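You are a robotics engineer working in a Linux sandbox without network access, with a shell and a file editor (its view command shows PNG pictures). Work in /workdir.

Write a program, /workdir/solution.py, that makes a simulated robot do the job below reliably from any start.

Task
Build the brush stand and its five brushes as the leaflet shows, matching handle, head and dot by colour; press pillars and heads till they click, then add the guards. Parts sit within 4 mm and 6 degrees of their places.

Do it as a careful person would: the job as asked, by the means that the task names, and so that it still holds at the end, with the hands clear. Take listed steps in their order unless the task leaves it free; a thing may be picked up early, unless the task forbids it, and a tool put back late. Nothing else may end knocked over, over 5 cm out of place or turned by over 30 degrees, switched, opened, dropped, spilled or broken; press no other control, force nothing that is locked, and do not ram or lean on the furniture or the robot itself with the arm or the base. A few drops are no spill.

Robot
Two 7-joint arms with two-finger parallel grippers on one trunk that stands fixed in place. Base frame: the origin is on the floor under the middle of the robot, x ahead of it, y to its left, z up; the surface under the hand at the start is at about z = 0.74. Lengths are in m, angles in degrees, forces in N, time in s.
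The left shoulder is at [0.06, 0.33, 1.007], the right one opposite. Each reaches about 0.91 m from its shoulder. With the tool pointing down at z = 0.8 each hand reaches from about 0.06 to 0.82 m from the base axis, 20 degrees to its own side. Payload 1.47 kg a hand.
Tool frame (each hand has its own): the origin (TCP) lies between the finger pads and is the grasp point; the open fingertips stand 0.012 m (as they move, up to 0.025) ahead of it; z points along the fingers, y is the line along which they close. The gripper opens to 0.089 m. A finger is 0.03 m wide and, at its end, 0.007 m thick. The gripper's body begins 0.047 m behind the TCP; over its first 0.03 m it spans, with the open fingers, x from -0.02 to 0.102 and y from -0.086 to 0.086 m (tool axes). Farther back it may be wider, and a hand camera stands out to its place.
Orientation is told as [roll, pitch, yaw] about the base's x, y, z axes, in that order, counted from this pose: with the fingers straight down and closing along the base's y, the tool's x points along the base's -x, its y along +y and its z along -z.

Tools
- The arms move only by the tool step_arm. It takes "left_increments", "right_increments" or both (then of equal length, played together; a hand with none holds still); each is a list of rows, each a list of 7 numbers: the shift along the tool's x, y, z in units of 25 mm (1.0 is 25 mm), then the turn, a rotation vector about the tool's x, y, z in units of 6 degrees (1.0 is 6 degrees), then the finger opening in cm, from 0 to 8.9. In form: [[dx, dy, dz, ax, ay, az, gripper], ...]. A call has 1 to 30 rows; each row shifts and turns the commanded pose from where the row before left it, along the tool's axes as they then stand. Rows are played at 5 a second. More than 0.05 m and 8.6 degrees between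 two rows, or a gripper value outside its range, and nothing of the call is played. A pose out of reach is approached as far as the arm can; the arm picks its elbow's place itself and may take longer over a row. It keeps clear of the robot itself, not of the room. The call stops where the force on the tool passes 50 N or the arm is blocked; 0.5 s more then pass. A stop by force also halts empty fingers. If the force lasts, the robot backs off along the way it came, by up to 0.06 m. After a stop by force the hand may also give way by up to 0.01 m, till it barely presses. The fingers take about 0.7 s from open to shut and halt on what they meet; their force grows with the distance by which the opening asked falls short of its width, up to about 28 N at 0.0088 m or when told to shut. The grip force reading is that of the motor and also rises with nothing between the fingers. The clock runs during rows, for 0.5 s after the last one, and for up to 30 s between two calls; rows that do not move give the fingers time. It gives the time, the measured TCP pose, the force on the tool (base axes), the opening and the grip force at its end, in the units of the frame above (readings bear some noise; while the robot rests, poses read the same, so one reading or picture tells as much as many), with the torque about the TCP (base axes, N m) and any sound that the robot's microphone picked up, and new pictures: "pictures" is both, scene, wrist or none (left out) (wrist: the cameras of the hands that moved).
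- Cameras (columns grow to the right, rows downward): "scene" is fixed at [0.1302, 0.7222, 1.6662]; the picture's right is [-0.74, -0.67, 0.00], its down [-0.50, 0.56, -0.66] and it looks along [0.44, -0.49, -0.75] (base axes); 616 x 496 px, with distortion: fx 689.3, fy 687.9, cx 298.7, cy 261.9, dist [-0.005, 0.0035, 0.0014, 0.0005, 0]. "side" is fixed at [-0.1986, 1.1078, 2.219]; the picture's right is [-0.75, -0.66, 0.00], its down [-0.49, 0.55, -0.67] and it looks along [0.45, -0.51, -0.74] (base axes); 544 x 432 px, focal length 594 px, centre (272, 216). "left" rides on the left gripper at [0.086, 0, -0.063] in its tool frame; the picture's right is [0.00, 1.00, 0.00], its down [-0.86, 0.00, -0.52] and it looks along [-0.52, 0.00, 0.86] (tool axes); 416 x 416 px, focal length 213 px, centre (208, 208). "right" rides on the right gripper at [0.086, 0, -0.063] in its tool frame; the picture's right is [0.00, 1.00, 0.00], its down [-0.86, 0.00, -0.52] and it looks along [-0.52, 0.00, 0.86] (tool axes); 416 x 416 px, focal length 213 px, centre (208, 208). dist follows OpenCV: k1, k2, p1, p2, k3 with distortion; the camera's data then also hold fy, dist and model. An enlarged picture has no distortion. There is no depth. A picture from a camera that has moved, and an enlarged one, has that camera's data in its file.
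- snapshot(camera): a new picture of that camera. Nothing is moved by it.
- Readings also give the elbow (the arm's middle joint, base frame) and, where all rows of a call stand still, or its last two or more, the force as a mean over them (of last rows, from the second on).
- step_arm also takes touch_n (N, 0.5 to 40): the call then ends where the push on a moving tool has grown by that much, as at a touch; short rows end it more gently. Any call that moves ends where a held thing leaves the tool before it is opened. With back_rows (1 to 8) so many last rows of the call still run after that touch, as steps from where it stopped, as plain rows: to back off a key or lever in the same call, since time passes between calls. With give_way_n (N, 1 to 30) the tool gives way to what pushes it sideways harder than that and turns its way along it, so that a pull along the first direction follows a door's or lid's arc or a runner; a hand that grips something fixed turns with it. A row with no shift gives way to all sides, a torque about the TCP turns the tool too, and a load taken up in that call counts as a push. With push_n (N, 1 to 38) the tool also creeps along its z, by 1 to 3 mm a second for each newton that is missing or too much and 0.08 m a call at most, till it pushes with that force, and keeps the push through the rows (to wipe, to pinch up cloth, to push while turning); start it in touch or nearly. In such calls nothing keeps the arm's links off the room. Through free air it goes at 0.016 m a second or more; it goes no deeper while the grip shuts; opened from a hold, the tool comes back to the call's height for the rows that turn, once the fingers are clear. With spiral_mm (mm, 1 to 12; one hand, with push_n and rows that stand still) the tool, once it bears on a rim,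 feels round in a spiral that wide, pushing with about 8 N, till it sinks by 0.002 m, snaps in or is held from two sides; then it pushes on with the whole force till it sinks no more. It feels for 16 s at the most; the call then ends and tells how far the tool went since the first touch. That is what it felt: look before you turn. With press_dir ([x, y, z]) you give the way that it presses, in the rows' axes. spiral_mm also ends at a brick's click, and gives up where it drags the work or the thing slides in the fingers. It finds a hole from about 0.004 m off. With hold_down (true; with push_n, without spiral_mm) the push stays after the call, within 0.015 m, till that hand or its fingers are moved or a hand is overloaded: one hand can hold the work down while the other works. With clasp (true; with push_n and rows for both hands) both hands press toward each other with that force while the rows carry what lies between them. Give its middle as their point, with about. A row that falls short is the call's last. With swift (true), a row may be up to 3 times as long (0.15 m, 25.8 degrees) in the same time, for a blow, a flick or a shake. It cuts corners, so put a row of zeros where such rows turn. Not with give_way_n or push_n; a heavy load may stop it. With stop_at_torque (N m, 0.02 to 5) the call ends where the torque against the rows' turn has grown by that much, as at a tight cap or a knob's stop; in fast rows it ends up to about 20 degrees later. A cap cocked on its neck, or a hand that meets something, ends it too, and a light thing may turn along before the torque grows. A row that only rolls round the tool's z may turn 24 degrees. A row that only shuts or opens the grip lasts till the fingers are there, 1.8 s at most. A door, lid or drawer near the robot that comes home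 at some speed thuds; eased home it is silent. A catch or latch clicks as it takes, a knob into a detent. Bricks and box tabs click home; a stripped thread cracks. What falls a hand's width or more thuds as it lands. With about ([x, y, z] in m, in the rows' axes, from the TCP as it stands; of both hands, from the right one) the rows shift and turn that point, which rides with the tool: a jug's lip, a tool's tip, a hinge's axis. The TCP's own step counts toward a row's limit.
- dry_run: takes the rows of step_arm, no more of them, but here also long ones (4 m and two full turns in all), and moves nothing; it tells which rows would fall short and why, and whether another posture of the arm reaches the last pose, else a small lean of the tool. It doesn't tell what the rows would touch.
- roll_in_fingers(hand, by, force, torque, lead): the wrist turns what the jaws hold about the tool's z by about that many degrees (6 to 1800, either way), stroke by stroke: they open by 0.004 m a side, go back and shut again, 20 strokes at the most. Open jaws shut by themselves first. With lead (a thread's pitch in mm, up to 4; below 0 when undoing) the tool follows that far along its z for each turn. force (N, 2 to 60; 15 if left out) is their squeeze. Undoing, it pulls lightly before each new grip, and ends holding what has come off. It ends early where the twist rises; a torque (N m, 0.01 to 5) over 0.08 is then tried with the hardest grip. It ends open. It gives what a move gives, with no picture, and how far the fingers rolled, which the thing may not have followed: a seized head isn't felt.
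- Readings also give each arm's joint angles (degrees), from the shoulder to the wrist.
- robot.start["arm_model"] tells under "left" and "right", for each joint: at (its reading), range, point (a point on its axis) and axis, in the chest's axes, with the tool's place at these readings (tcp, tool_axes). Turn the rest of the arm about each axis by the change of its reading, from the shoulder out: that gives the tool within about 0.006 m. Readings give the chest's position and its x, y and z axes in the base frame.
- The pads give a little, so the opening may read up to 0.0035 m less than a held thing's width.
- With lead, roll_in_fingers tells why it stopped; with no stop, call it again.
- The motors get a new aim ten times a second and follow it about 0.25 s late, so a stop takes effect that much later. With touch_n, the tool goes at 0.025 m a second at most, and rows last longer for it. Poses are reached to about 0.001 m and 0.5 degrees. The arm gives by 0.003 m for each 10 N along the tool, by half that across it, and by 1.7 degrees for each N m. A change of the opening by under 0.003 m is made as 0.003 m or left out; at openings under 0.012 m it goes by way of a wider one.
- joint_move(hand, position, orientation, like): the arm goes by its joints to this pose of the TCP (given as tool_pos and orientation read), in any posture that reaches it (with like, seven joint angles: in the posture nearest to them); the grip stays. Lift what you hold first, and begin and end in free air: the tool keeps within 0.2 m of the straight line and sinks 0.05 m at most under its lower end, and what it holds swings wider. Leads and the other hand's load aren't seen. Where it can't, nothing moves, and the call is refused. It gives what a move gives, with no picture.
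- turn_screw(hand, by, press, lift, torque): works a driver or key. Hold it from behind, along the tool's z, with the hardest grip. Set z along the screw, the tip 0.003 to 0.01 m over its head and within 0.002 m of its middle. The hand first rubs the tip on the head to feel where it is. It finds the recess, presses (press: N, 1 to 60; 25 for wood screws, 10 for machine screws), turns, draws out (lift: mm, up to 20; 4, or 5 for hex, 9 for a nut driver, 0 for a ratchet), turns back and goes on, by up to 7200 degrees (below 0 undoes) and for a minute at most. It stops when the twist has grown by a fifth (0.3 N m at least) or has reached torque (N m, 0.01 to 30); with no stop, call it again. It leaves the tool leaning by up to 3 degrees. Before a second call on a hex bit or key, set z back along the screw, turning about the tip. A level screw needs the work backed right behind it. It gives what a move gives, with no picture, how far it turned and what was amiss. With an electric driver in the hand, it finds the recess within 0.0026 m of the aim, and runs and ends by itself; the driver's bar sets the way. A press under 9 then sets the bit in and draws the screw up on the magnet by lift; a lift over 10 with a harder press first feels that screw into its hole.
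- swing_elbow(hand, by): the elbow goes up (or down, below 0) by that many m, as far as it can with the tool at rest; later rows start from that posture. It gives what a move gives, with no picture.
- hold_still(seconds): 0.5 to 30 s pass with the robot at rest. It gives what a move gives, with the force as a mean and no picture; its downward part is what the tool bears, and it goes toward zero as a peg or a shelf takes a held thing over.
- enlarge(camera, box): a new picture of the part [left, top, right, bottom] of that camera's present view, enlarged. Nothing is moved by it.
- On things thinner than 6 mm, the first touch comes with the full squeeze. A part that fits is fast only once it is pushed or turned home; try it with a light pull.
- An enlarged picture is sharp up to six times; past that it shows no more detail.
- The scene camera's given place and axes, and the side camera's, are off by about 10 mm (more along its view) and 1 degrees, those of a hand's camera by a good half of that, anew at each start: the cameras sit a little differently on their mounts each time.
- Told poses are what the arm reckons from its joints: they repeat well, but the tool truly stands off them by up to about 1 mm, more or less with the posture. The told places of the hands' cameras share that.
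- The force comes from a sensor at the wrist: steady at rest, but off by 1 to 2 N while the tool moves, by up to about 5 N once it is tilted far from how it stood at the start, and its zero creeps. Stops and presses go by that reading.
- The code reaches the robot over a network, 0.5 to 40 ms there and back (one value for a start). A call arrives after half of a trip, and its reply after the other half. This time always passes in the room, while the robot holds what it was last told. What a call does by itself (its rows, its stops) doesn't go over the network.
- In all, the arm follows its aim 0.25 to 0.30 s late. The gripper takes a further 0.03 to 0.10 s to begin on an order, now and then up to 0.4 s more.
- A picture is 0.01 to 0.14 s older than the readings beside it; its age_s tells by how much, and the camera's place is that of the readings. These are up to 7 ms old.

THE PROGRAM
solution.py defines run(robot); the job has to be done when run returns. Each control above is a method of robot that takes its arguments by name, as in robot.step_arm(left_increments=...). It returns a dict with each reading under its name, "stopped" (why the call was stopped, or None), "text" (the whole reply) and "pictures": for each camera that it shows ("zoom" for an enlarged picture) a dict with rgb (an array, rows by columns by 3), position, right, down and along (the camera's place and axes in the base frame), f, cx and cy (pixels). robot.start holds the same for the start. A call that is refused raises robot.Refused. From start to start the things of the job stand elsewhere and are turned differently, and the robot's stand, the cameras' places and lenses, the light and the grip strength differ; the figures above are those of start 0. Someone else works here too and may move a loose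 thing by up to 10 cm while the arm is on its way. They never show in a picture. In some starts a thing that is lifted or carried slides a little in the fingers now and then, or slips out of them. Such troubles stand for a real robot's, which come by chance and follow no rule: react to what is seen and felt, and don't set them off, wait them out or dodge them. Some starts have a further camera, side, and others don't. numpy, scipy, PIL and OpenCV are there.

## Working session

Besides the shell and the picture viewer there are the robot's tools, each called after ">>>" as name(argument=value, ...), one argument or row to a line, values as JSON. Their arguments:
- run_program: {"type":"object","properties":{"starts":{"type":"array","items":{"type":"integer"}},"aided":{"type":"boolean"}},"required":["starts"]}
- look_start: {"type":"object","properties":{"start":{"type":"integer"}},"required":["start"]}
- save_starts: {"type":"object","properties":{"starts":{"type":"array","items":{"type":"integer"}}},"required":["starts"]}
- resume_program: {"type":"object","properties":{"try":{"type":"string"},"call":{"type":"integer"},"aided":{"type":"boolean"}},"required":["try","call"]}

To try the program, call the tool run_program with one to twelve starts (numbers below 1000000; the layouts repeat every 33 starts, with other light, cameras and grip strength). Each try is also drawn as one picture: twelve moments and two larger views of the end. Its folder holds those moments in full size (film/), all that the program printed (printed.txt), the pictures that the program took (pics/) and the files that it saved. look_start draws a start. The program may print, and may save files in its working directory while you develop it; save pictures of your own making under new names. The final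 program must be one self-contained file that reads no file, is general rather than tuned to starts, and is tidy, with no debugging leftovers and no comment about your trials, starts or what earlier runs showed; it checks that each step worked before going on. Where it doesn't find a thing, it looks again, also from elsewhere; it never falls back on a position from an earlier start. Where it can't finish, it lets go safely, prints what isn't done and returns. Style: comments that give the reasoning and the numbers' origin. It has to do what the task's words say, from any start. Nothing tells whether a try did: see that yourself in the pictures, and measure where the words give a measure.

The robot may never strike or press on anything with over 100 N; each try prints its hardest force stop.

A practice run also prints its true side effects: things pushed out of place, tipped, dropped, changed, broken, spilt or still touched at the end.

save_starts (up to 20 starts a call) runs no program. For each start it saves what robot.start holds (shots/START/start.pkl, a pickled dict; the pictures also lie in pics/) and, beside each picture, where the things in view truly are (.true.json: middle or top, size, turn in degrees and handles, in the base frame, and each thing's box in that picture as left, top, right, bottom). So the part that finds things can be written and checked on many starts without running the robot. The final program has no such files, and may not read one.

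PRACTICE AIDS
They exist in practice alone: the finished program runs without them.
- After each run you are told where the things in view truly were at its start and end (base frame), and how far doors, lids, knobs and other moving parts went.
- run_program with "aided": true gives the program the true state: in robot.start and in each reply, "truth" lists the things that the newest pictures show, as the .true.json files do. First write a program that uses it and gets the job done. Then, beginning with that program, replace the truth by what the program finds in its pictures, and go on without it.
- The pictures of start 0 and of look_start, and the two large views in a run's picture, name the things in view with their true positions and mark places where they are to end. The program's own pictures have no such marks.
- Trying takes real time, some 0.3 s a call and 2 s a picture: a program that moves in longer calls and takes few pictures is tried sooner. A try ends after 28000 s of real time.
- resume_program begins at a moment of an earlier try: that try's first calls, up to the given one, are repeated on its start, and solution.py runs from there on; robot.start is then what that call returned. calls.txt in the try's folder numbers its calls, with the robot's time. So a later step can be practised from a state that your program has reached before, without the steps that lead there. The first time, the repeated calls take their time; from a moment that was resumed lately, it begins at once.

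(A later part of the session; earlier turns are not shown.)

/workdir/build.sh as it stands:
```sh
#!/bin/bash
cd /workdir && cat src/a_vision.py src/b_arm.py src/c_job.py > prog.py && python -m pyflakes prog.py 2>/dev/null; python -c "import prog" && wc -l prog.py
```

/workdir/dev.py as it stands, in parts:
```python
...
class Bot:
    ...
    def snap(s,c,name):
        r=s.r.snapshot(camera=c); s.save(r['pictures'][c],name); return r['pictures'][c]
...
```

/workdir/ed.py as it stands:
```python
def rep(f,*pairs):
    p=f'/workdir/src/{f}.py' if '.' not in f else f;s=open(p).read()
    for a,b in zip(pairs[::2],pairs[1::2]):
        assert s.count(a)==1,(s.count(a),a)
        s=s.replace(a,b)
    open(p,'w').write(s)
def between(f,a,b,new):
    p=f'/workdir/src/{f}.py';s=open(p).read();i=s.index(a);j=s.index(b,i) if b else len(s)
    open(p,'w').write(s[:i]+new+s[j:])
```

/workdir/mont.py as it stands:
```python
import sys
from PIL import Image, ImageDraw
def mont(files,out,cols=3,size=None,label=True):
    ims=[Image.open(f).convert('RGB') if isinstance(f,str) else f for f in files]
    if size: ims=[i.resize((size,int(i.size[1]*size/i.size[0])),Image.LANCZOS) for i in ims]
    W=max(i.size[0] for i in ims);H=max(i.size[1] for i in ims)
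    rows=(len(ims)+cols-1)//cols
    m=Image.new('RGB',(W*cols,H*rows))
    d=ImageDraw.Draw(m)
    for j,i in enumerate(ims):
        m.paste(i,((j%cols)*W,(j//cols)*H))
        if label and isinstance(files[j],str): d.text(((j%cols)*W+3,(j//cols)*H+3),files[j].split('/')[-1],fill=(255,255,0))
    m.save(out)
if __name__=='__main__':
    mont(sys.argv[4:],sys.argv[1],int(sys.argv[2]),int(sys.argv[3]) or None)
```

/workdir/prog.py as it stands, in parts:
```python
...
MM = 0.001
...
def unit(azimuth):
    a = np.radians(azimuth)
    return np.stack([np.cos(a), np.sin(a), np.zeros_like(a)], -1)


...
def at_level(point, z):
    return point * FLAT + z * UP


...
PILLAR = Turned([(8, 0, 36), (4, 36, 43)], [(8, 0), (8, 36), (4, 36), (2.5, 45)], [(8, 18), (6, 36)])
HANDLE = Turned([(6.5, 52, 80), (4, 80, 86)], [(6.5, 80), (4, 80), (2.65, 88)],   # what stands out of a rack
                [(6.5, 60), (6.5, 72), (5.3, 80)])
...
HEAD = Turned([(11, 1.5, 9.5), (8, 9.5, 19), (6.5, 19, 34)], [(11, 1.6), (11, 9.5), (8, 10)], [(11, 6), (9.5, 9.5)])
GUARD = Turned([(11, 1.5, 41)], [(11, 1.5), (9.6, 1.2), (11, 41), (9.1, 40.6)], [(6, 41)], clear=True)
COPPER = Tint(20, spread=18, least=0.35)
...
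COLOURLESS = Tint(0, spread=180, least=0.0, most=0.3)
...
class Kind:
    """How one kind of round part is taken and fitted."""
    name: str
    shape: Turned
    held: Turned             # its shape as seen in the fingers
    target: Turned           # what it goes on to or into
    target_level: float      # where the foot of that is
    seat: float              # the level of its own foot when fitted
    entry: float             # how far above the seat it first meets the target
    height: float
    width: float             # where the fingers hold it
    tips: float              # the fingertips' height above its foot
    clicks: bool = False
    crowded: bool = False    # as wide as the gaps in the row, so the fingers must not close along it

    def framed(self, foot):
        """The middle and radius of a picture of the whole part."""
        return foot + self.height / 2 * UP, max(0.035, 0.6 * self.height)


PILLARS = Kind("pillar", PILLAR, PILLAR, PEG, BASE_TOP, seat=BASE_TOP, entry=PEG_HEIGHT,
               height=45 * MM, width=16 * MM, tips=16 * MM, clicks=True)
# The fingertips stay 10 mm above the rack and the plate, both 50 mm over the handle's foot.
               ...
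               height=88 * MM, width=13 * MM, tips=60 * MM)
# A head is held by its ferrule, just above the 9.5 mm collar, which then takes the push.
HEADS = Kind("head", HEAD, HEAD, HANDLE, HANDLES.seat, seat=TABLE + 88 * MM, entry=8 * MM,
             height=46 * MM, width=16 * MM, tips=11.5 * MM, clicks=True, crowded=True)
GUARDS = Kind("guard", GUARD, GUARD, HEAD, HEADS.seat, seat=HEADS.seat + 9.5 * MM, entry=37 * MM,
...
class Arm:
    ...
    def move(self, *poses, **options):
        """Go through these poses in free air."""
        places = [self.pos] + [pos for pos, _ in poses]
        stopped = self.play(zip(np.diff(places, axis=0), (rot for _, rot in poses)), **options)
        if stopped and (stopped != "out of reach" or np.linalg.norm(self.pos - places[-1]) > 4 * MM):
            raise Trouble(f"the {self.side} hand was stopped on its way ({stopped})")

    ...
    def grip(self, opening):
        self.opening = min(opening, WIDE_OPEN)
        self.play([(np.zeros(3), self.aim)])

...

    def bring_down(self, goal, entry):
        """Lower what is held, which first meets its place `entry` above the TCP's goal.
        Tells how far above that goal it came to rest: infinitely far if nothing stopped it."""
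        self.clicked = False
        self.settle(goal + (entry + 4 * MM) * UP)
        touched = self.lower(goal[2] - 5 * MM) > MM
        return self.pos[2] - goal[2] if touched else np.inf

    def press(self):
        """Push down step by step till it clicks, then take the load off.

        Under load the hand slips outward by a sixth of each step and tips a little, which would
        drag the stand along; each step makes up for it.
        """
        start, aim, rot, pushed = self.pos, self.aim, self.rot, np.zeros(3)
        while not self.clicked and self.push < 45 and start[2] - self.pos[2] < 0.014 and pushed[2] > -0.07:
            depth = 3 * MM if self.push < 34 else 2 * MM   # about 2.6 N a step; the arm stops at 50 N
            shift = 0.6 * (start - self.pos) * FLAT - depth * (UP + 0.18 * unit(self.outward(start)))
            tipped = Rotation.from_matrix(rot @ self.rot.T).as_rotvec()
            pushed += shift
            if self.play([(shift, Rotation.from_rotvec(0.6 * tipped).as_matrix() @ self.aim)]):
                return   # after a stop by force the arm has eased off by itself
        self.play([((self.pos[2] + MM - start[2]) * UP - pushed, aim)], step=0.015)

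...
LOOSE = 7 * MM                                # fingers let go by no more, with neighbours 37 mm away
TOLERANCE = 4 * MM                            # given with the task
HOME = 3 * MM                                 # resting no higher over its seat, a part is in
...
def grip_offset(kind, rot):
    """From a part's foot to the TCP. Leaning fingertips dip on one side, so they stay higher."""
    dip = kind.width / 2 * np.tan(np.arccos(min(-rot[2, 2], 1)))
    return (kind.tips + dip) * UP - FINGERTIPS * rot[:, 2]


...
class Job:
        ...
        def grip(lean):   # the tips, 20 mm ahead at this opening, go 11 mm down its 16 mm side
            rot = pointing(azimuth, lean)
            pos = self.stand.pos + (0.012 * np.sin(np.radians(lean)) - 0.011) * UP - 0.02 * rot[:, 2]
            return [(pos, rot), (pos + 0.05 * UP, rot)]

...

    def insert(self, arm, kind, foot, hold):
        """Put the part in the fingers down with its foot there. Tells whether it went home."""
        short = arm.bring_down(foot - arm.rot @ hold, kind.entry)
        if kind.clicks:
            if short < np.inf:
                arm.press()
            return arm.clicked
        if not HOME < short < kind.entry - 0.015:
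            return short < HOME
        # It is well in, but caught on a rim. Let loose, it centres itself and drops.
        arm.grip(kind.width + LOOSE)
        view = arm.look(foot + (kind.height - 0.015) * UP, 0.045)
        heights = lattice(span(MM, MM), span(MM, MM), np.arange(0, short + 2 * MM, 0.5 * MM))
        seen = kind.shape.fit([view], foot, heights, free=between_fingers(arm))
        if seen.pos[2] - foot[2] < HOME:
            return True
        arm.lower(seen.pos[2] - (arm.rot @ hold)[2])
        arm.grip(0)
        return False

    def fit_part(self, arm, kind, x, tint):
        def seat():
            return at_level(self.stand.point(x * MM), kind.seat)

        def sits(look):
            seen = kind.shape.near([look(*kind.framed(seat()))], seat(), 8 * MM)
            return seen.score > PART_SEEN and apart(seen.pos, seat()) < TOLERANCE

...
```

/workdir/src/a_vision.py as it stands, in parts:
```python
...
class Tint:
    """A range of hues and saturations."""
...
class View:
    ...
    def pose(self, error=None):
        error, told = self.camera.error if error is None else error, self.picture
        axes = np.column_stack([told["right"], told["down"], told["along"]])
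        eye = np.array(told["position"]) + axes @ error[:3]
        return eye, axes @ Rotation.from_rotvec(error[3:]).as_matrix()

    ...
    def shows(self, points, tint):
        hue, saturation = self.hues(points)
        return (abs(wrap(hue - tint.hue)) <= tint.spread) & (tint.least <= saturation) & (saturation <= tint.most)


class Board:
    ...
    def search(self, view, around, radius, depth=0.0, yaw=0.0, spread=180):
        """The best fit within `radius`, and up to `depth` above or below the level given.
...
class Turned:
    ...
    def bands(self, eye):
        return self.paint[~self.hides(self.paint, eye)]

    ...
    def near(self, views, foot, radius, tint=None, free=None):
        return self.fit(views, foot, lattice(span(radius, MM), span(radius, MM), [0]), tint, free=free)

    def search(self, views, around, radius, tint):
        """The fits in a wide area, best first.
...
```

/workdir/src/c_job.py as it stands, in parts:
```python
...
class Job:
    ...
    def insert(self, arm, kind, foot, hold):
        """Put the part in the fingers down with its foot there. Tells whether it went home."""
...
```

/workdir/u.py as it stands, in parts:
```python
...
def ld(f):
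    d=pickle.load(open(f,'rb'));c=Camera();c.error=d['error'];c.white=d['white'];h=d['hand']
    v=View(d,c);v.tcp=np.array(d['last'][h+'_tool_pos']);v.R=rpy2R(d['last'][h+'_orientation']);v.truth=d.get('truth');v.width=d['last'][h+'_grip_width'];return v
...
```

```bash
cd /workdir && grep -H "FIT see_held_part" runs/023_start*/log.txt | python3 -c "
import sys,re
for l in sys.stdin:
    m=re.search(r' d \[([^\]]*)\]',l)
    if float(m.group(1).split()[2])<-2.0: print(l.strip()[:170])"; grep -H "INSERT.*False\|DOWN.*plate" runs/023_start*/log.txt; grep -h " t \|INSERT\|DOWN\|FIT see\|FIT insert\|HELDPL" runs/023_start3313/log.txt | cut -c1-140 | sed -n 6,75p
```

```text
runs/023_start3001/log.txt:FIT see_held_part WHOLE_HANDLE 0.31 [0.6375 0.1543 0.8202] 0.0 d [-0.2 -0.8 -4.5] vs truth -1.5 -0.7 0.2 tilt 0
runs/023_start3001/log.txt:FIT see_held_part HEAD 0.44 [0.7184 0.0329 0.8535] 0.0 d [ 0.1  0.3 -7.7] vs truth 0.4 0.9 0.5 tilt 2
runs/023_start3105/log.txt:FIT see_held_part WHOLE_HANDLE 0.36 [0.6522 0.0917 0.8221] 0.0 d [ 0.3  0.7 -2.3] vs truth 0.2 0.7 0.1 tilt 0
runs/023_start3105/log.txt:FIT see_held_part HEAD 0.36 [0.6064 0.1479 0.8592] 0.0 d [ 0.5  0.  -2.5] vs truth 0.4 -1.1 -2.8 tilt 0
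runs/023_start3105/log.txt:FIT see_held_part GUARD 0.33 [0.5802 0.1763 0.8961] 0.0 d [-0.8 -0.1 -3.1] vs truth 0.2 -1.7 -2.9 tilt 0
runs/023_start3313/log.txt:FIT see_held_part PILLAR 0.47 [0.52   0.151  0.7861] 0.0 d [ 0.1  0.2 -3.6] vs truth -1.0 0.0 0.1 tilt 0
runs/023_start3313/log.txt:FIT see_held_part WHOLE_HANDLE 0.39 [0.5683 0.0624 0.822 ] 0.0 d [ 0.   0.1 -2.4] vs truth -0.7 0.4 1.0 tilt 0
runs/023_start3313/log.txt:FIT see_held_part HEAD 0.34 [0.5862 0.0294 0.8603] 0.0 d [ 0.   0.  -2.6] vs truth 1.2 0.4 -0.7 tilt 0
runs/023_start1148/log.txt:DOWN 07plate -0.9 off 1.0
runs/023_start2034/log.txt:DOWN 07plate 0.2 off 0.7
runs/023_start2036/log.txt:DOWN 07plate 0.2 off 0.3
runs/023_start3001/log.txt:DOWN 07plate 0.5 off 0.5
runs/023_start3105/log.txt:DOWN 07plate 0.1 off 0.6
runs/023_start3209/log.txt:DOWN 07plate -0.2 off 0.7
runs/023_start3313/log.txt:DOWN 07plate -0.2 off 0.3
runs/023_start340/log.txt:DOWN 07plate 7.2 off 1.2
runs/023_start340/log.txt:DOWN 07plate 6.0 off 0.2
runs/023_start340/log.txt:DOWN 07plate 0.0 off 0.3
runs/023_start3417/log.txt:DOWN 07plate -0.1 off 0.6
runs/023_start3521/log.txt:DOWN 07plate 0.6 off 1.2
runs/023_start3625/log.txt:DOWN 07plate 0.0 off 0.2
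STEP 05pillars t 133.8
FIT see_held_part PILLAR 0.49 [ 0.614  -0.025   0.7891] 0.0 d [-0.2 -0.3  0.3] vs truth -1.0 0.0 -0.9 tilt 0 
FIT see_target PEG 0.53 [ 0.614  -0.0256  0.756 ] 0.0 d [ 0.5 -0.4  0. ]  
DOWN 05pillars 6.4 off 0.4
INSERT 05pillars True gap -0.2
STEP 06pillars t 173.4
FIT see_held_part PILLAR 0.47 [0.52   0.151  0.7861] 0.0 d [ 0.1  0.2 -3.6] vs truth -1.0 0.0 0.1 tilt 0 
FIT see_target PEG 0.54 [0.5203 0.1511 0.756 ] 0.0 d [0.2 0.2 0. ]  
DOWN 06pillars 1.3 off 0.3
INSERT 06pillars True gap -0.4
STEP 07plate t 207.5
HELDPLATE [0.4 0.9 0.1] [ 0.  -0.1  0.1] vs truth -0.5 0.0 -0.1 yaw -0.1 tilt 0
DOWN 07plate -0.2 off 0.3
STEP 08handles t 239.9
STEP 09handles t 248.2
FIT see_held_part WHOLE_HANDLE 0.33 [0.533  0.1279 0.8237] 0.0 d [0.1 0.3 0.1] vs truth 0.0 -0.1 0.7 tilt 0 
FIT see_target HOLE 0.73 [0.5316 0.1281 0.798 ] 0.0 d [-0.6  0.   0. ]  
DOWN 09handles 0.4 off 0.9
INSERT 09handles True gap 0.4
STEP 10handles t 274.6
FIT see_held_part WHOLE_HANDLE 0.35 [0.5497 0.0951 0.8225] 0.0 d [-0.1 -0.2  0. ] vs truth -1.3 0.1 -0.5 tilt 0 
FIT see_target HOLE 0.72 [0.549  0.0958 0.798 ] 0.0 d [0.  0.3 0. ]  
DOWN 10handles 0.0 off 0.1
INSERT 10handles True gap 0.0
STEP 11handles t 296.8
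FIT see_held_part WHOLE_HANDLE 0.39 [0.5683 0.0624 0.822 ] 0.0 d [ 0.   0.1 -2.4] vs truth -0.7 0.4 1.0 tilt 0 
FIT see_target HOLE 0.66 [0.5662 0.0632 0.798 ] 0.0 d [-0.1  0.1  0. ]  
DOWN 11handles 0.5 off 0.8
INSERT 11handles True gap 0.5
STEP 12handles t 319.6
FIT see_held_part WHOLE_HANDLE 0.36 [0.5843 0.0303 0.823 ] 0.0 d [-0.1 -0.3  0.9] vs truth -0.7 0.3 0.0 tilt 0 
FIT see_target HOLE 0.70 [0.5835 0.0301 0.798 ] 0.0 d [-0.1 -0.4  0. ]  
DOWN 12handles 0.5 off 0.5
INSERT 12handles True gap 0.5
STEP 13handles t 343.1
FIT see_held_part WHOLE_HANDLE 0.39 [ 0.6015 -0.0024  0.8236] 0.0 d [0.2 0.3 0.6] vs truth -0.5 0.6 0.6 tilt 0 
FIT see_target HOLE 0.69 [ 0.601  -0.0027  0.798 ] 0.0 d [ 0.2 -0.1  0. ]  
DOWN 13handles 0.3 off 0.6
INSERT 13handles True gap 0.3
STEP 14heads t 365.9
STEP 15heads t 377.2
FIT see_held_part HEAD 0.32 [ 0.6003 -0.0032  0.8609] 0.0 d [ 0.4 -0.1  1. ] vs truth 1.3 0.8 -0.1 tilt 0 
FIT see_target HANDLE 0.52 [ 0.6033 -0.0031  0.748 ] 0.0 d [ 2.3 -0.4  0. ] vs truth 1.3 -0.1 0.0 tilt 0 
DOWN 15heads 6.4 off 0.9
INSERT 15heads True gap 0.2
STEP 16heads t 408.9
FIT see_held_part HEAD 0.34 [0.5862 0.0294 0.8603] 0.0 d [ 0.   0.  -2.6] vs truth 1.2 0.4 -0.7 tilt 0 
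FIT see_target HANDLE 0.59 [0.5856 0.0293 0.748 ] 0.0 d [-0.4 -0.3  0. ] vs truth 0.6 -0.7 0.0 tilt 0 
DOWN 16heads 5.9 off 0.9
INSERT 16heads True gap 0.3
STEP 17heads t 438.2
FIT see_held_part HEAD 0.33 [0.5676 0.0616 0.8615] 0.0 d [ 1.  -0.1  0.7]  
FIT see_target HANDLE 0.53 [0.5683 0.0621 0.748 ] 0.0 d [0.1 0.1 0. ] vs truth 1.3 -0.9 0.0 tilt 0 
DOWN 17heads 8.4 off 0.7
INSERT 17heads True gap -2.2
STEP 18heads t 472.6
FIT see_held_part HEAD 0.36 [0.5504 0.094  0.8616] 0.0 d [ 0.   0.  -0.1]  
FIT see_target HANDLE 0.55 [0.5512 0.0953 0.748 ] 0.0 d [0.2 0.5 0. ] vs truth 1.2 0.3 0.0 tilt 0 
DOWN 18heads 7.3 off 0.5
INSERT 18heads True gap 0.5
STEP 19heads t 505.7
FIT see_held_part HEAD 0.36 [0.5326 0.1282 0.861 ] 0.0 d [ 0.   0.  -0.9]  
FIT see_target HANDLE 0.53 [0.534  0.1277 0.748 ] 0.0 d [ 0.2 -0.2  0. ] vs truth 1.0 -0.3 0.0 tilt 0 
DOWN 19heads 6.8 off 0.2
INSERT 19heads True gap 0.7
STEP 20guards t 536.6
FIT see_held_part GUARD 0.31 [ 0.6025 -0.0025  0.9006] 0.0 d [ 0.7 -0.1  0.5] vs truth 1.5 1.5 0.6 tilt 0 
FIT see_target HEAD 0.45 [ 0.6035 -0.0032  0.828 ] 0.0 d [ 0.1 -0.2  0. ] vs truth 1.5 -0.2 0.0 tilt 0 
DOWN 20guards 0.3 off 1.2
INSERT 20guards True gap 0.3
```

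```bash
cd /workdir && grep -n "STEP\|see_held\|INSERT\|DOWN" runs/023_start3001/log.txt | cut -c1-135 | grep -B1 -A3 " -7.7\]\| -4.5\]"; n=$(grep -n " -7.7\]" runs/023_start3001/log.txt | cut -d: -f1); sed -n "$((n-12)),$((n+36))p" runs/023_start3001/log.txt | cut -c1-175
```

```text
220:  LOOK 037_09handles_see_held_part call 177
221:FIT see_held_part WHOLE_HANDLE 0.31 [0.6375 0.1543 0.8202] 0.0 d [-0.2 -0.8 -4.5] vs truth -1.5 -0.7 0.2 tilt 0 
228:DOWN 09handles 0.1 off 0.2
229:INSERT 09handles True gap 0.1
234:STEP 10handles t 278.6
--
445:  LOOK 067_17heads_see_held_part call 345
446:FIT see_held_part HEAD 0.44 [0.7184 0.0329 0.8535] 0.0 d [ 0.1  0.3 -7.7] vs truth 0.4 0.9 0.5 tilt 2 
455:DOWN 17heads 6.5 off 0.2
465:INSERT 17heads True gap -0.1
470:STEP 18heads t 483.4
LEAN 20
   335 travel r 455.7 [0.666, -0.2232, 0.8327] [-0.1, 20.2, -169.8] F [-0.7, -0.4, 0.6] w 0.0316  
  LOOK 066_17heads_take_part call 337
FIT take_part HEAD 0.47 [ 0.6739 -0.222   0.744 ] 0.0 d [ 0.3 -0.7  0. ] vs truth 0.9 1.0 0.0 tilt 0 
   338 settle r 457.8 [0.6651, -0.2236, 0.8237] [-0.1, 20.2, -169.8] F [0.1, -0.6, -0.1] w 0.0316  
   339 settle r 458.7 [0.6656, -0.2236, 0.8253] [-0.1, 20.2, -169.8] F [0.0, -0.3, -0.1] w 0.0316  
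   340 lower r 461.0 [0.6655, -0.2231, 0.7812] [-0.1, 20.2, -169.8] F [0.0, -0.2, 0.3] w 0.0316  
  lowered -0.7
   341 grip r 462.0 [0.6655, -0.2231, 0.7814] [-0.1, 20.2, -169.8] F [0.0, 0.0, 0.4] w 0.0156  
   342 take_part r 463.1 [0.6651, -0.2236, 0.8015] [-0.1, 20.2, -169.8] F [-0.1, -0.4, 0.0] w 0.0156  
   343 travel r 466.2 [0.7107, 0.0362, 0.8986] [0.2, 20.0, 158.7] F [-0.3, -0.3, -0.4] w 0.0153  
  LOOK 067_17heads_see_held_part call 345
FIT see_held_part HEAD 0.44 [0.7184 0.0329 0.8535] 0.0 d [ 0.1  0.3 -7.7] vs truth 0.4 0.9 0.5 tilt 2 
  LOOK 068_17heads_see_target call 347
FIT see_target HANDLE 0.49 [0.719  0.0314 0.748 ] 0.0 d [ 0.8 -0.8  0. ] vs truth 1.0 0.4 0.0 tilt 0 
   348 settle r 469.4 [0.7121, 0.0339, 0.8853] [0.2, 20.0, 158.7] F [0.4, -0.2, 0.4] w 0.0153  
   349 settle r 470.4 [0.7112, 0.0342, 0.8852] [0.2, 20.0, 158.7] F [0.3, -0.4, -0.3] w 0.0153  
   350 settle r 471.5 [0.7121, 0.0339, 0.8845] [0.2, 20.0, 158.7] F [0.0, -0.1, -0.4] w 0.0153  
   351 settle r 472.5 [0.7114, 0.0348, 0.8854] [0.2, 20.0, 158.7] F [0.0, 0.3, 0.2] w 0.0153  
   352 lower r 473.7 [0.7115, 0.0342, 0.8795] [0.2, 19.9, 158.7] F [0.2, 0.0, -0.1] w 0.0153 stopped in row 4 (right hand): the force on the tool changed by as much as was ask
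  lowered 11.5
DOWN 17heads 6.5 off 0.2
   353 press r 474.5 [0.7114, 0.034, 0.8793] [0.0, 20.1, 158.7] F [0.0, 0.1, 3.1] w 0.0153  
   354 press r 475.2 [0.7111, 0.0346, 0.8791] [-0.1, 20.3, 158.6] F [-0.1, 0.0, 5.5] w 0.0153  
   355 press r 475.9 [0.7119, 0.0343, 0.8787] [-0.2, 20.2, 158.6] F [0.0, 0.1, 7.9] w 0.0153  
   356 press r 476.7 [0.7117, 0.0345, 0.8783] [0.1, 20.1, 158.7] F [0.3, 0.0, 9.6] w 0.0153  
   357 press r 477.4 [0.7115, 0.0346, 0.8773] [-0.2, 20.3, 158.6] F [0.2, -0.1, 12.2] w 0.0153  
   358 press r 478.1 [0.7116, 0.034, 0.877] [-0.3, 20.0, 158.6] F [-0.2, -0.3, 14.2] w 0.0153  
   359 press r 478.9 [0.7114, 0.0351, 0.8765] [0.1, 20.2, 158.8] F [0.1, 0.0, 16.7] w 0.0153  
   360 press r 479.6 [0.7112, 0.0338, 0.8724] [0.1, 20.2, 158.8] F [0.7, 0.2, 16.2] w 0.0153  ['heard: snap']
   361 press r 480.6 [0.7115, 0.0348, 0.8729] [0.3, 20.0, 158.9] F [0.2, -0.3, -0.3] w 0.0153  
INSERT 17heads True gap -0.1
   362 grip r 481.5 [0.7113, 0.0347, 0.8739] [-0.2, 20.1, 158.7] F [0.0, -0.1, 0.0] w 0.0228  
   363 rise r 482.4 [0.7118, 0.0348, 0.929] [-0.2, 20.1, 158.7] F [0.4, -0.4, 0.2] w 0.0228  
  LOOK 069_17heads_sits call 365
FIT sits HEAD 0.36 [0.7196 0.0316 0.828 ] 0.0 d [0.6 0.2 0. ] vs truth 0.6 0.6 0.0 tilt 0 
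STEP 18heads t 483.4
FIT sight_parts HEAD 0.29 [ 0.6726 -0.1174  0.744 ] 0.0 d [-60.7  55.7   0. ]  []
FOUND head [ 0.6726 -0.1174  0.744 ] side 0 
LEAN 20
   366 travel r 486.5 [0.6642, -0.1206, 0.8314] [-0.1, 20.2, -161.0] F [-0.1, -0.1, 0.4] w 0.032  
  LOOK 070_18heads_take_part call 368
FIT take_part HEAD 0.45 [ 0.6731 -0.118   0.744 ] 0.0 d [ 0.5 -0.6  0. ]  
   369 settle r 488.6 [0.6656, -0.121, 0.823] [-0.1, 20.1, -161.0] F [0.0, -0.2, 0.0] w 0.032  
   370 settle r 489.5 [0.6646, -0.1206, 0.8237] [-0.1, 20.1, -161.0] F [0.1, -0.6, 0.3] w 0.032  
   371 settle r 490.4 [0.665, -0.1202, 0.8235] [-0.1, 20.2, -161.0] F [0.0, -0.2, -0.1] w 0.032  
   372 settle r 491.4 [0.665, -0.1207, 0.8236] [-0.1, 20.2, -161.0] F [0.0, 0.1, 0.2] w 0.032  
   373 lower r 493.7 [0.6653, -0.1209, 0.7813] [-0.1, 20.1, -161.0] F [-0.1, -0.3, 0.2] w 0.032  
  lowered -0.6
```

```bash
cd /workdir && cat > tmp/ps.py <<'EOF'
import glob,re,sys
import numpy as np
R={'pillars':[],'heads':[]}
for f in sorted(glob.glob('/workdir/runs/02[0-9]_start*/log.txt')):
    F=[];Z=[]
    for l in open(f):
        if ' press ' in l:
            F.append(float(re.search(r'F \[([^\]]*)\]',l).group(1).split(',')[2]));Z.append(float(re.search(r'\[([^\]]*)\]',l).group(1).split(',')[2]))
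        elif l.startswith('INSERT'):
            w=l.split();k=w[1][2:]
            if k in R and F: R[k].append((max(F),(Z[0]-min(Z))*1000,float(w[4]),w[2],f.split('/')[-2]))
            F=[];Z=[]
for k,v in R.items():
    a=np.array([x[:3] for x in v]);print(k,len(v),'F',np.percentile(a[:,0],[0,10,50,90,100]).round(1),'travel',np.percentile(a[:,1],[0,10,50,90,100]).round(1))
    for x in sorted(v,key=lambda x:-x[1])[:4]+sorted(v,key=lambda x:-x[0])[:3]: print('   ',x)
EOF
python tmp/ps.py
cat > tmp/ts.py <<'EOF'
import sys;sys.path.insert(0,'/workdir')
from u import *
import re
res={}
for d in sorted(glob.glob('/workdir/runs/023_start*')):
    pic=None;cols=[]
    for l in open(d+'/log.txt'):
        if 'LOOK' in l: pic=l.split()[1]
        if l.startswith('FIT sits GUARD') or l.startswith('FIT sits PILLAR'):
            k=l.split()[2];pos=np.array([float(x) for x in re.search(r'\[([^\]]*)\]',l).group(1).split()])
            err=np.hypot(*[float(x) for x in l.split('truth')[1].split()[:2]])
            v=ld(f'{d}/{pic}.pkl');sh,t=(GUARD,COLOURLESS) if k=='GUARD' else (PILLAR,COPPER)
            res.setdefault((k,err<4),[]).append((float(l.split()[3]),sh.near([v],pos,2*MM,t).score))
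for k,v in res.items(): print(k,len(v),np.percentile(v,[0,5,50,100],axis=0).T)
EOF
python tmp/ts.py
```

```text
pillars 72 F [ 4.  14.6 22.  24.8 26. ] travel [ 0.8  1.1  1.8  5.4 12. ]
    (19.2, 12.00000000000001, -2.9, 'True', '021_start36')
    (24.7, 8.700000000000042, -7.1, 'True', '020_start23')
    (26.0, 7.899999999999907, -6.3, 'True', '023_start1148')
    (4.0, 6.800000000000028, -0.9, 'True', '023_start340')
    (26.0, 7.899999999999907, -6.3, 'True', '023_start1148')
    (25.9, 2.1999999999999797, -1.1, 'True', '021_start34')
    (25.5, 1.3999999999999568, 0.8, 'True', '021_start28')
heads 171 F [12.8 16.1 22.9 30.7 33.5] travel [ 5.2  6.5  8.3 10.4 11.7]
    (31.9, 11.700000000000044, -3.9, 'True', '023_start3625')
    (31.1, 11.399999999999967, -2.6, 'True', '023_start3105')
    (30.4, 11.099999999999998, -1.3, 'True', '021_start34')
    (30.7, 11.00000000000001, -2.7, 'True', '023_start3521')
    (33.5, 9.099999999999998, -1.9, 'True', '021_start28')
    (32.8, 10.399999999999965, -1.9, 'True', '020_start20')
    (32.6, 10.500000000000064, -4.3, 'True', '021_start33')
('PILLAR', np.True_) 24 [[0.54 0.55 0.61 0.65]
 [0.37 0.38 0.44 0.49]]
('GUARD', np.True_) 55 [[0.23 0.25 0.29 0.37]
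 [0.23 0.25 0.29 0.37]]
('PILLAR', np.False_) 2 [[0.03 0.04 0.09 0.14]
 [0.   0.   0.01 0.01]]
('GUARD', np.False_) 3 [[0.04 0.04 0.06 0.1 ]
 [0.   0.   0.03 0.05]]
```

```bash
cd /workdir && cat > tmp/ts.py <<'EOF'
import sys;sys.path.insert(0,'/workdir')
from u import *
import re
res={}
for d in sorted(glob.glob('/workdir/runs/02[13]_start*')):
    pic=None;cols=[]
    for l in open(d+'/log.txt'):
        if 'LOOK' in l: pic=l.split()[1]
        if l.startswith('COLOURS'): cols=eval(l.split('parts')[1])
        if re.match('FIT (sits|fit_part) (HANDLE|HEAD|PILLAR)',l):
            k=l.split()[2];pos=np.array([float(x) for x in re.search(r'\[([^\]]*)\]',l).group(1).split()])
            s=float(l.split()[3])
            v=ld(f'{d}/{pic}.pkl');sh={'HANDLE':HANDLE,'HEAD':HEAD,'PILLAR':PILLAR}[k]
            pts=pos+sh.bands(v.pose()[0]-pos)
            share=max(v.shows(pts,t).mean() for t in ([COPPER] if k=='PILLAR' else [Tint(h,17) for h in cols]))
            res.setdefault((k,s>.28),[]).append((s,share,s*share))
for k,v in res.items(): print(k,len(v),np.percentile(v,[0,5,50,100],axis=0).T.round(2).tolist())
EOF
python tmp/ts.py
```

```text
('PILLAR', True) 48 [[0.54, 0.55, 0.61, 0.67], [0.64, 0.67, 0.71, 0.82], [0.36, 0.38, 0.44, 0.5]]
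('HANDLE', True) 114 [[0.45, 0.47, 0.54, 0.62], [0.37, 0.51, 0.63, 1.0], [0.18, 0.27, 0.35, 0.56]]
('HEAD', True) 115 [[0.36, 0.43, 0.5, 0.63], [0.57, 0.64, 0.85, 1.0], [0.25, 0.33, 0.45, 0.59]]
('PILLAR', False) 2 [[0.03, 0.04, 0.08, 0.14], [0.0, 0.0, 0.0, 0.0], [0.0, 0.0, 0.0, 0.0]]
('HANDLE', False) 3 [[0.02, 0.04, 0.17, 0.23], [0.0, 0.0, 0.0, 0.6], [0.0, 0.0, 0.0, 0.1]]
('HEAD', False) 3 [[0.04, 0.05, 0.13, 0.14], [0.0, 0.02, 0.22, 0.32], [0.0, 0.0, 0.01, 0.04]]
```

```bash
cd /workdir && cat > tmp/e2.py <<'EOF'
import sys; sys.path.insert(0,'/workdir')
from ed import rep
rep('a_vision',
'''    clicks: bool = False
''','''    shoulder: float = 0.0    # of a part that clicks in: the height of a step on which fingertips can bear
''',
'''tips=16 * MM, clicks=True)''','''tips=16 * MM, shoulder=36 * MM)''',
'''tips=11.5 * MM, clicks=True, crowded=True)''','''tips=11.5 * MM, shoulder=9.5 * MM, crowded=True)''',
'''# A head is held by its ferrule, just above the 9.5 mm collar, which then takes the push.''',
'''# A head is held by its ferrule, 2 mm above the collar, which then takes the push.''')
rep('b_arm',
'''    def press(self):
        """Push down step by step till it clicks, then take the load off.
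''','''    def press(self, floor):
        """Push down step by step till it clicks or the TCP is at `floor`, then take the load off.
''',
'''start[2] - self.pos[2] < 0.014 and pushed[2] > -0.07:''','''self.pos[2] > floor and pushed[2] > -0.08:''',
'''    def bring_down(self''','''    def regrip(self, opening, level):
        self.grip(opening)
        self.move((at_level(self.pos, level), self.aim), step=0.01)
        self.grip(0)

    def bring_down(self''')
rep('c_job',
'''        if kind.clicks:
            if short < np.inf:
                arm.press()
            return arm.clicked
''','''        if kind.shoulder and short < np.inf:
            return self.snap(arm, kind, foot, short)
''',
'''    def insert(self, arm''','''    def snap(self, arm, kind, foot, short):
        """Press home a part that rests `short` above its seat. Tells whether it clicked."""
        usual, slide = (foot + grip_offset(kind, arm.rot))[2], kind.width / 2
        arm.press(usual - slide)
        if not arm.clicked and short < kind.entry - 2 * MM:
            # It is on its peg, so it has slid in the fingers. With their tips on its shoulder it cannot.
            higher = usual + kind.shoulder + 2 * MM - kind.tips
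            arm.regrip(kind.width + LOOSE, higher + short)
            arm.press(higher - slide)
            if not arm.clicked:
                arm.regrip(kind.width + LOOSE, usual + short)
        return arm.clicked

    def insert(self, arm''',
'''seat(), 8 * MM)
            return seen.score''','''seat(), 8 * MM, tint)
            return seen.score''')
rep('c_job','usual, slide = (foot + grip_offset(kind, arm.rot))[2], kind.width / 2','usual = (foot + grip_offset(kind, arm.rot))[2]',
'arm.press(usual - slide)','arm.press(usual - SLIDE)','arm.press(higher - slide)','arm.press(higher - SLIDE)',
'''TOLERANCE = 4''','''SLIDE = 8 * MM                                # of pressing fingers: half their way down a pillar to the base
TOLERANCE = 4''')
EOF
python tmp/e2.py && ./build.sh && awk 'length>120' prog.py; grep -n "clicks" prog.py
cat > faults.py <<'EOF'
import numpy as np,os,sys
PLAN={4034:'weak',4035:'nothing',4036:'weak',4037:'weak2'}
def inject(P,STATE,log,start):
    mode=PLAN.get(start);log('CWD',os.getcwd(),mode);seen={}
    def count(tag):
        k=(STATE['step'],tag);seen[k]=seen.get(k,0)+1;return seen[k]
    n=lambda:int(STATE['step'][:2])
    J={};init=P.Job.__init__
    def i2(job,r): init(job,r);J['job']=job
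    P.Job.__init__=i2
    if mode=='nothing':   # the descent goes down beside the stand
        bd=P.Arm.bring_down
        def f(arm,goal,entry):
            if n() in(7,9,15,20) and count('m')==1:
                d=P.unit(J['job'].stand.yaw+90);d=d*np.sign(d@(arm.shoulder-goal))
                log('INJECT nothing');goal=goal+.045*d
            return bd(arm,goal,entry)
        P.Arm.bring_down=f
    if mode in('weak','weak2'):  # the first press(es) of a part give up early
        pr=P.Arm.press
        def f(arm,floor):
            if n() in(5,6,16,18) and count('p')<=(1 if mode=='weak' else 2):
                log('INJECT weak');return pr(arm,arm.pos[2]-.0003)
            return pr(arm,floor)
        P.Arm.press=f
EOF
cat solution.py
```

```text
1161 prog.py
398:    shoulder: float = 0.0    # of a part that clicks in: the height of a step on which fingertips can bear
573:        """Push down step by step till it clicks or the TCP is at `floor`, then take the load off.
import sys; sys.path.insert(0,'/workdir'); from wrap import run
```

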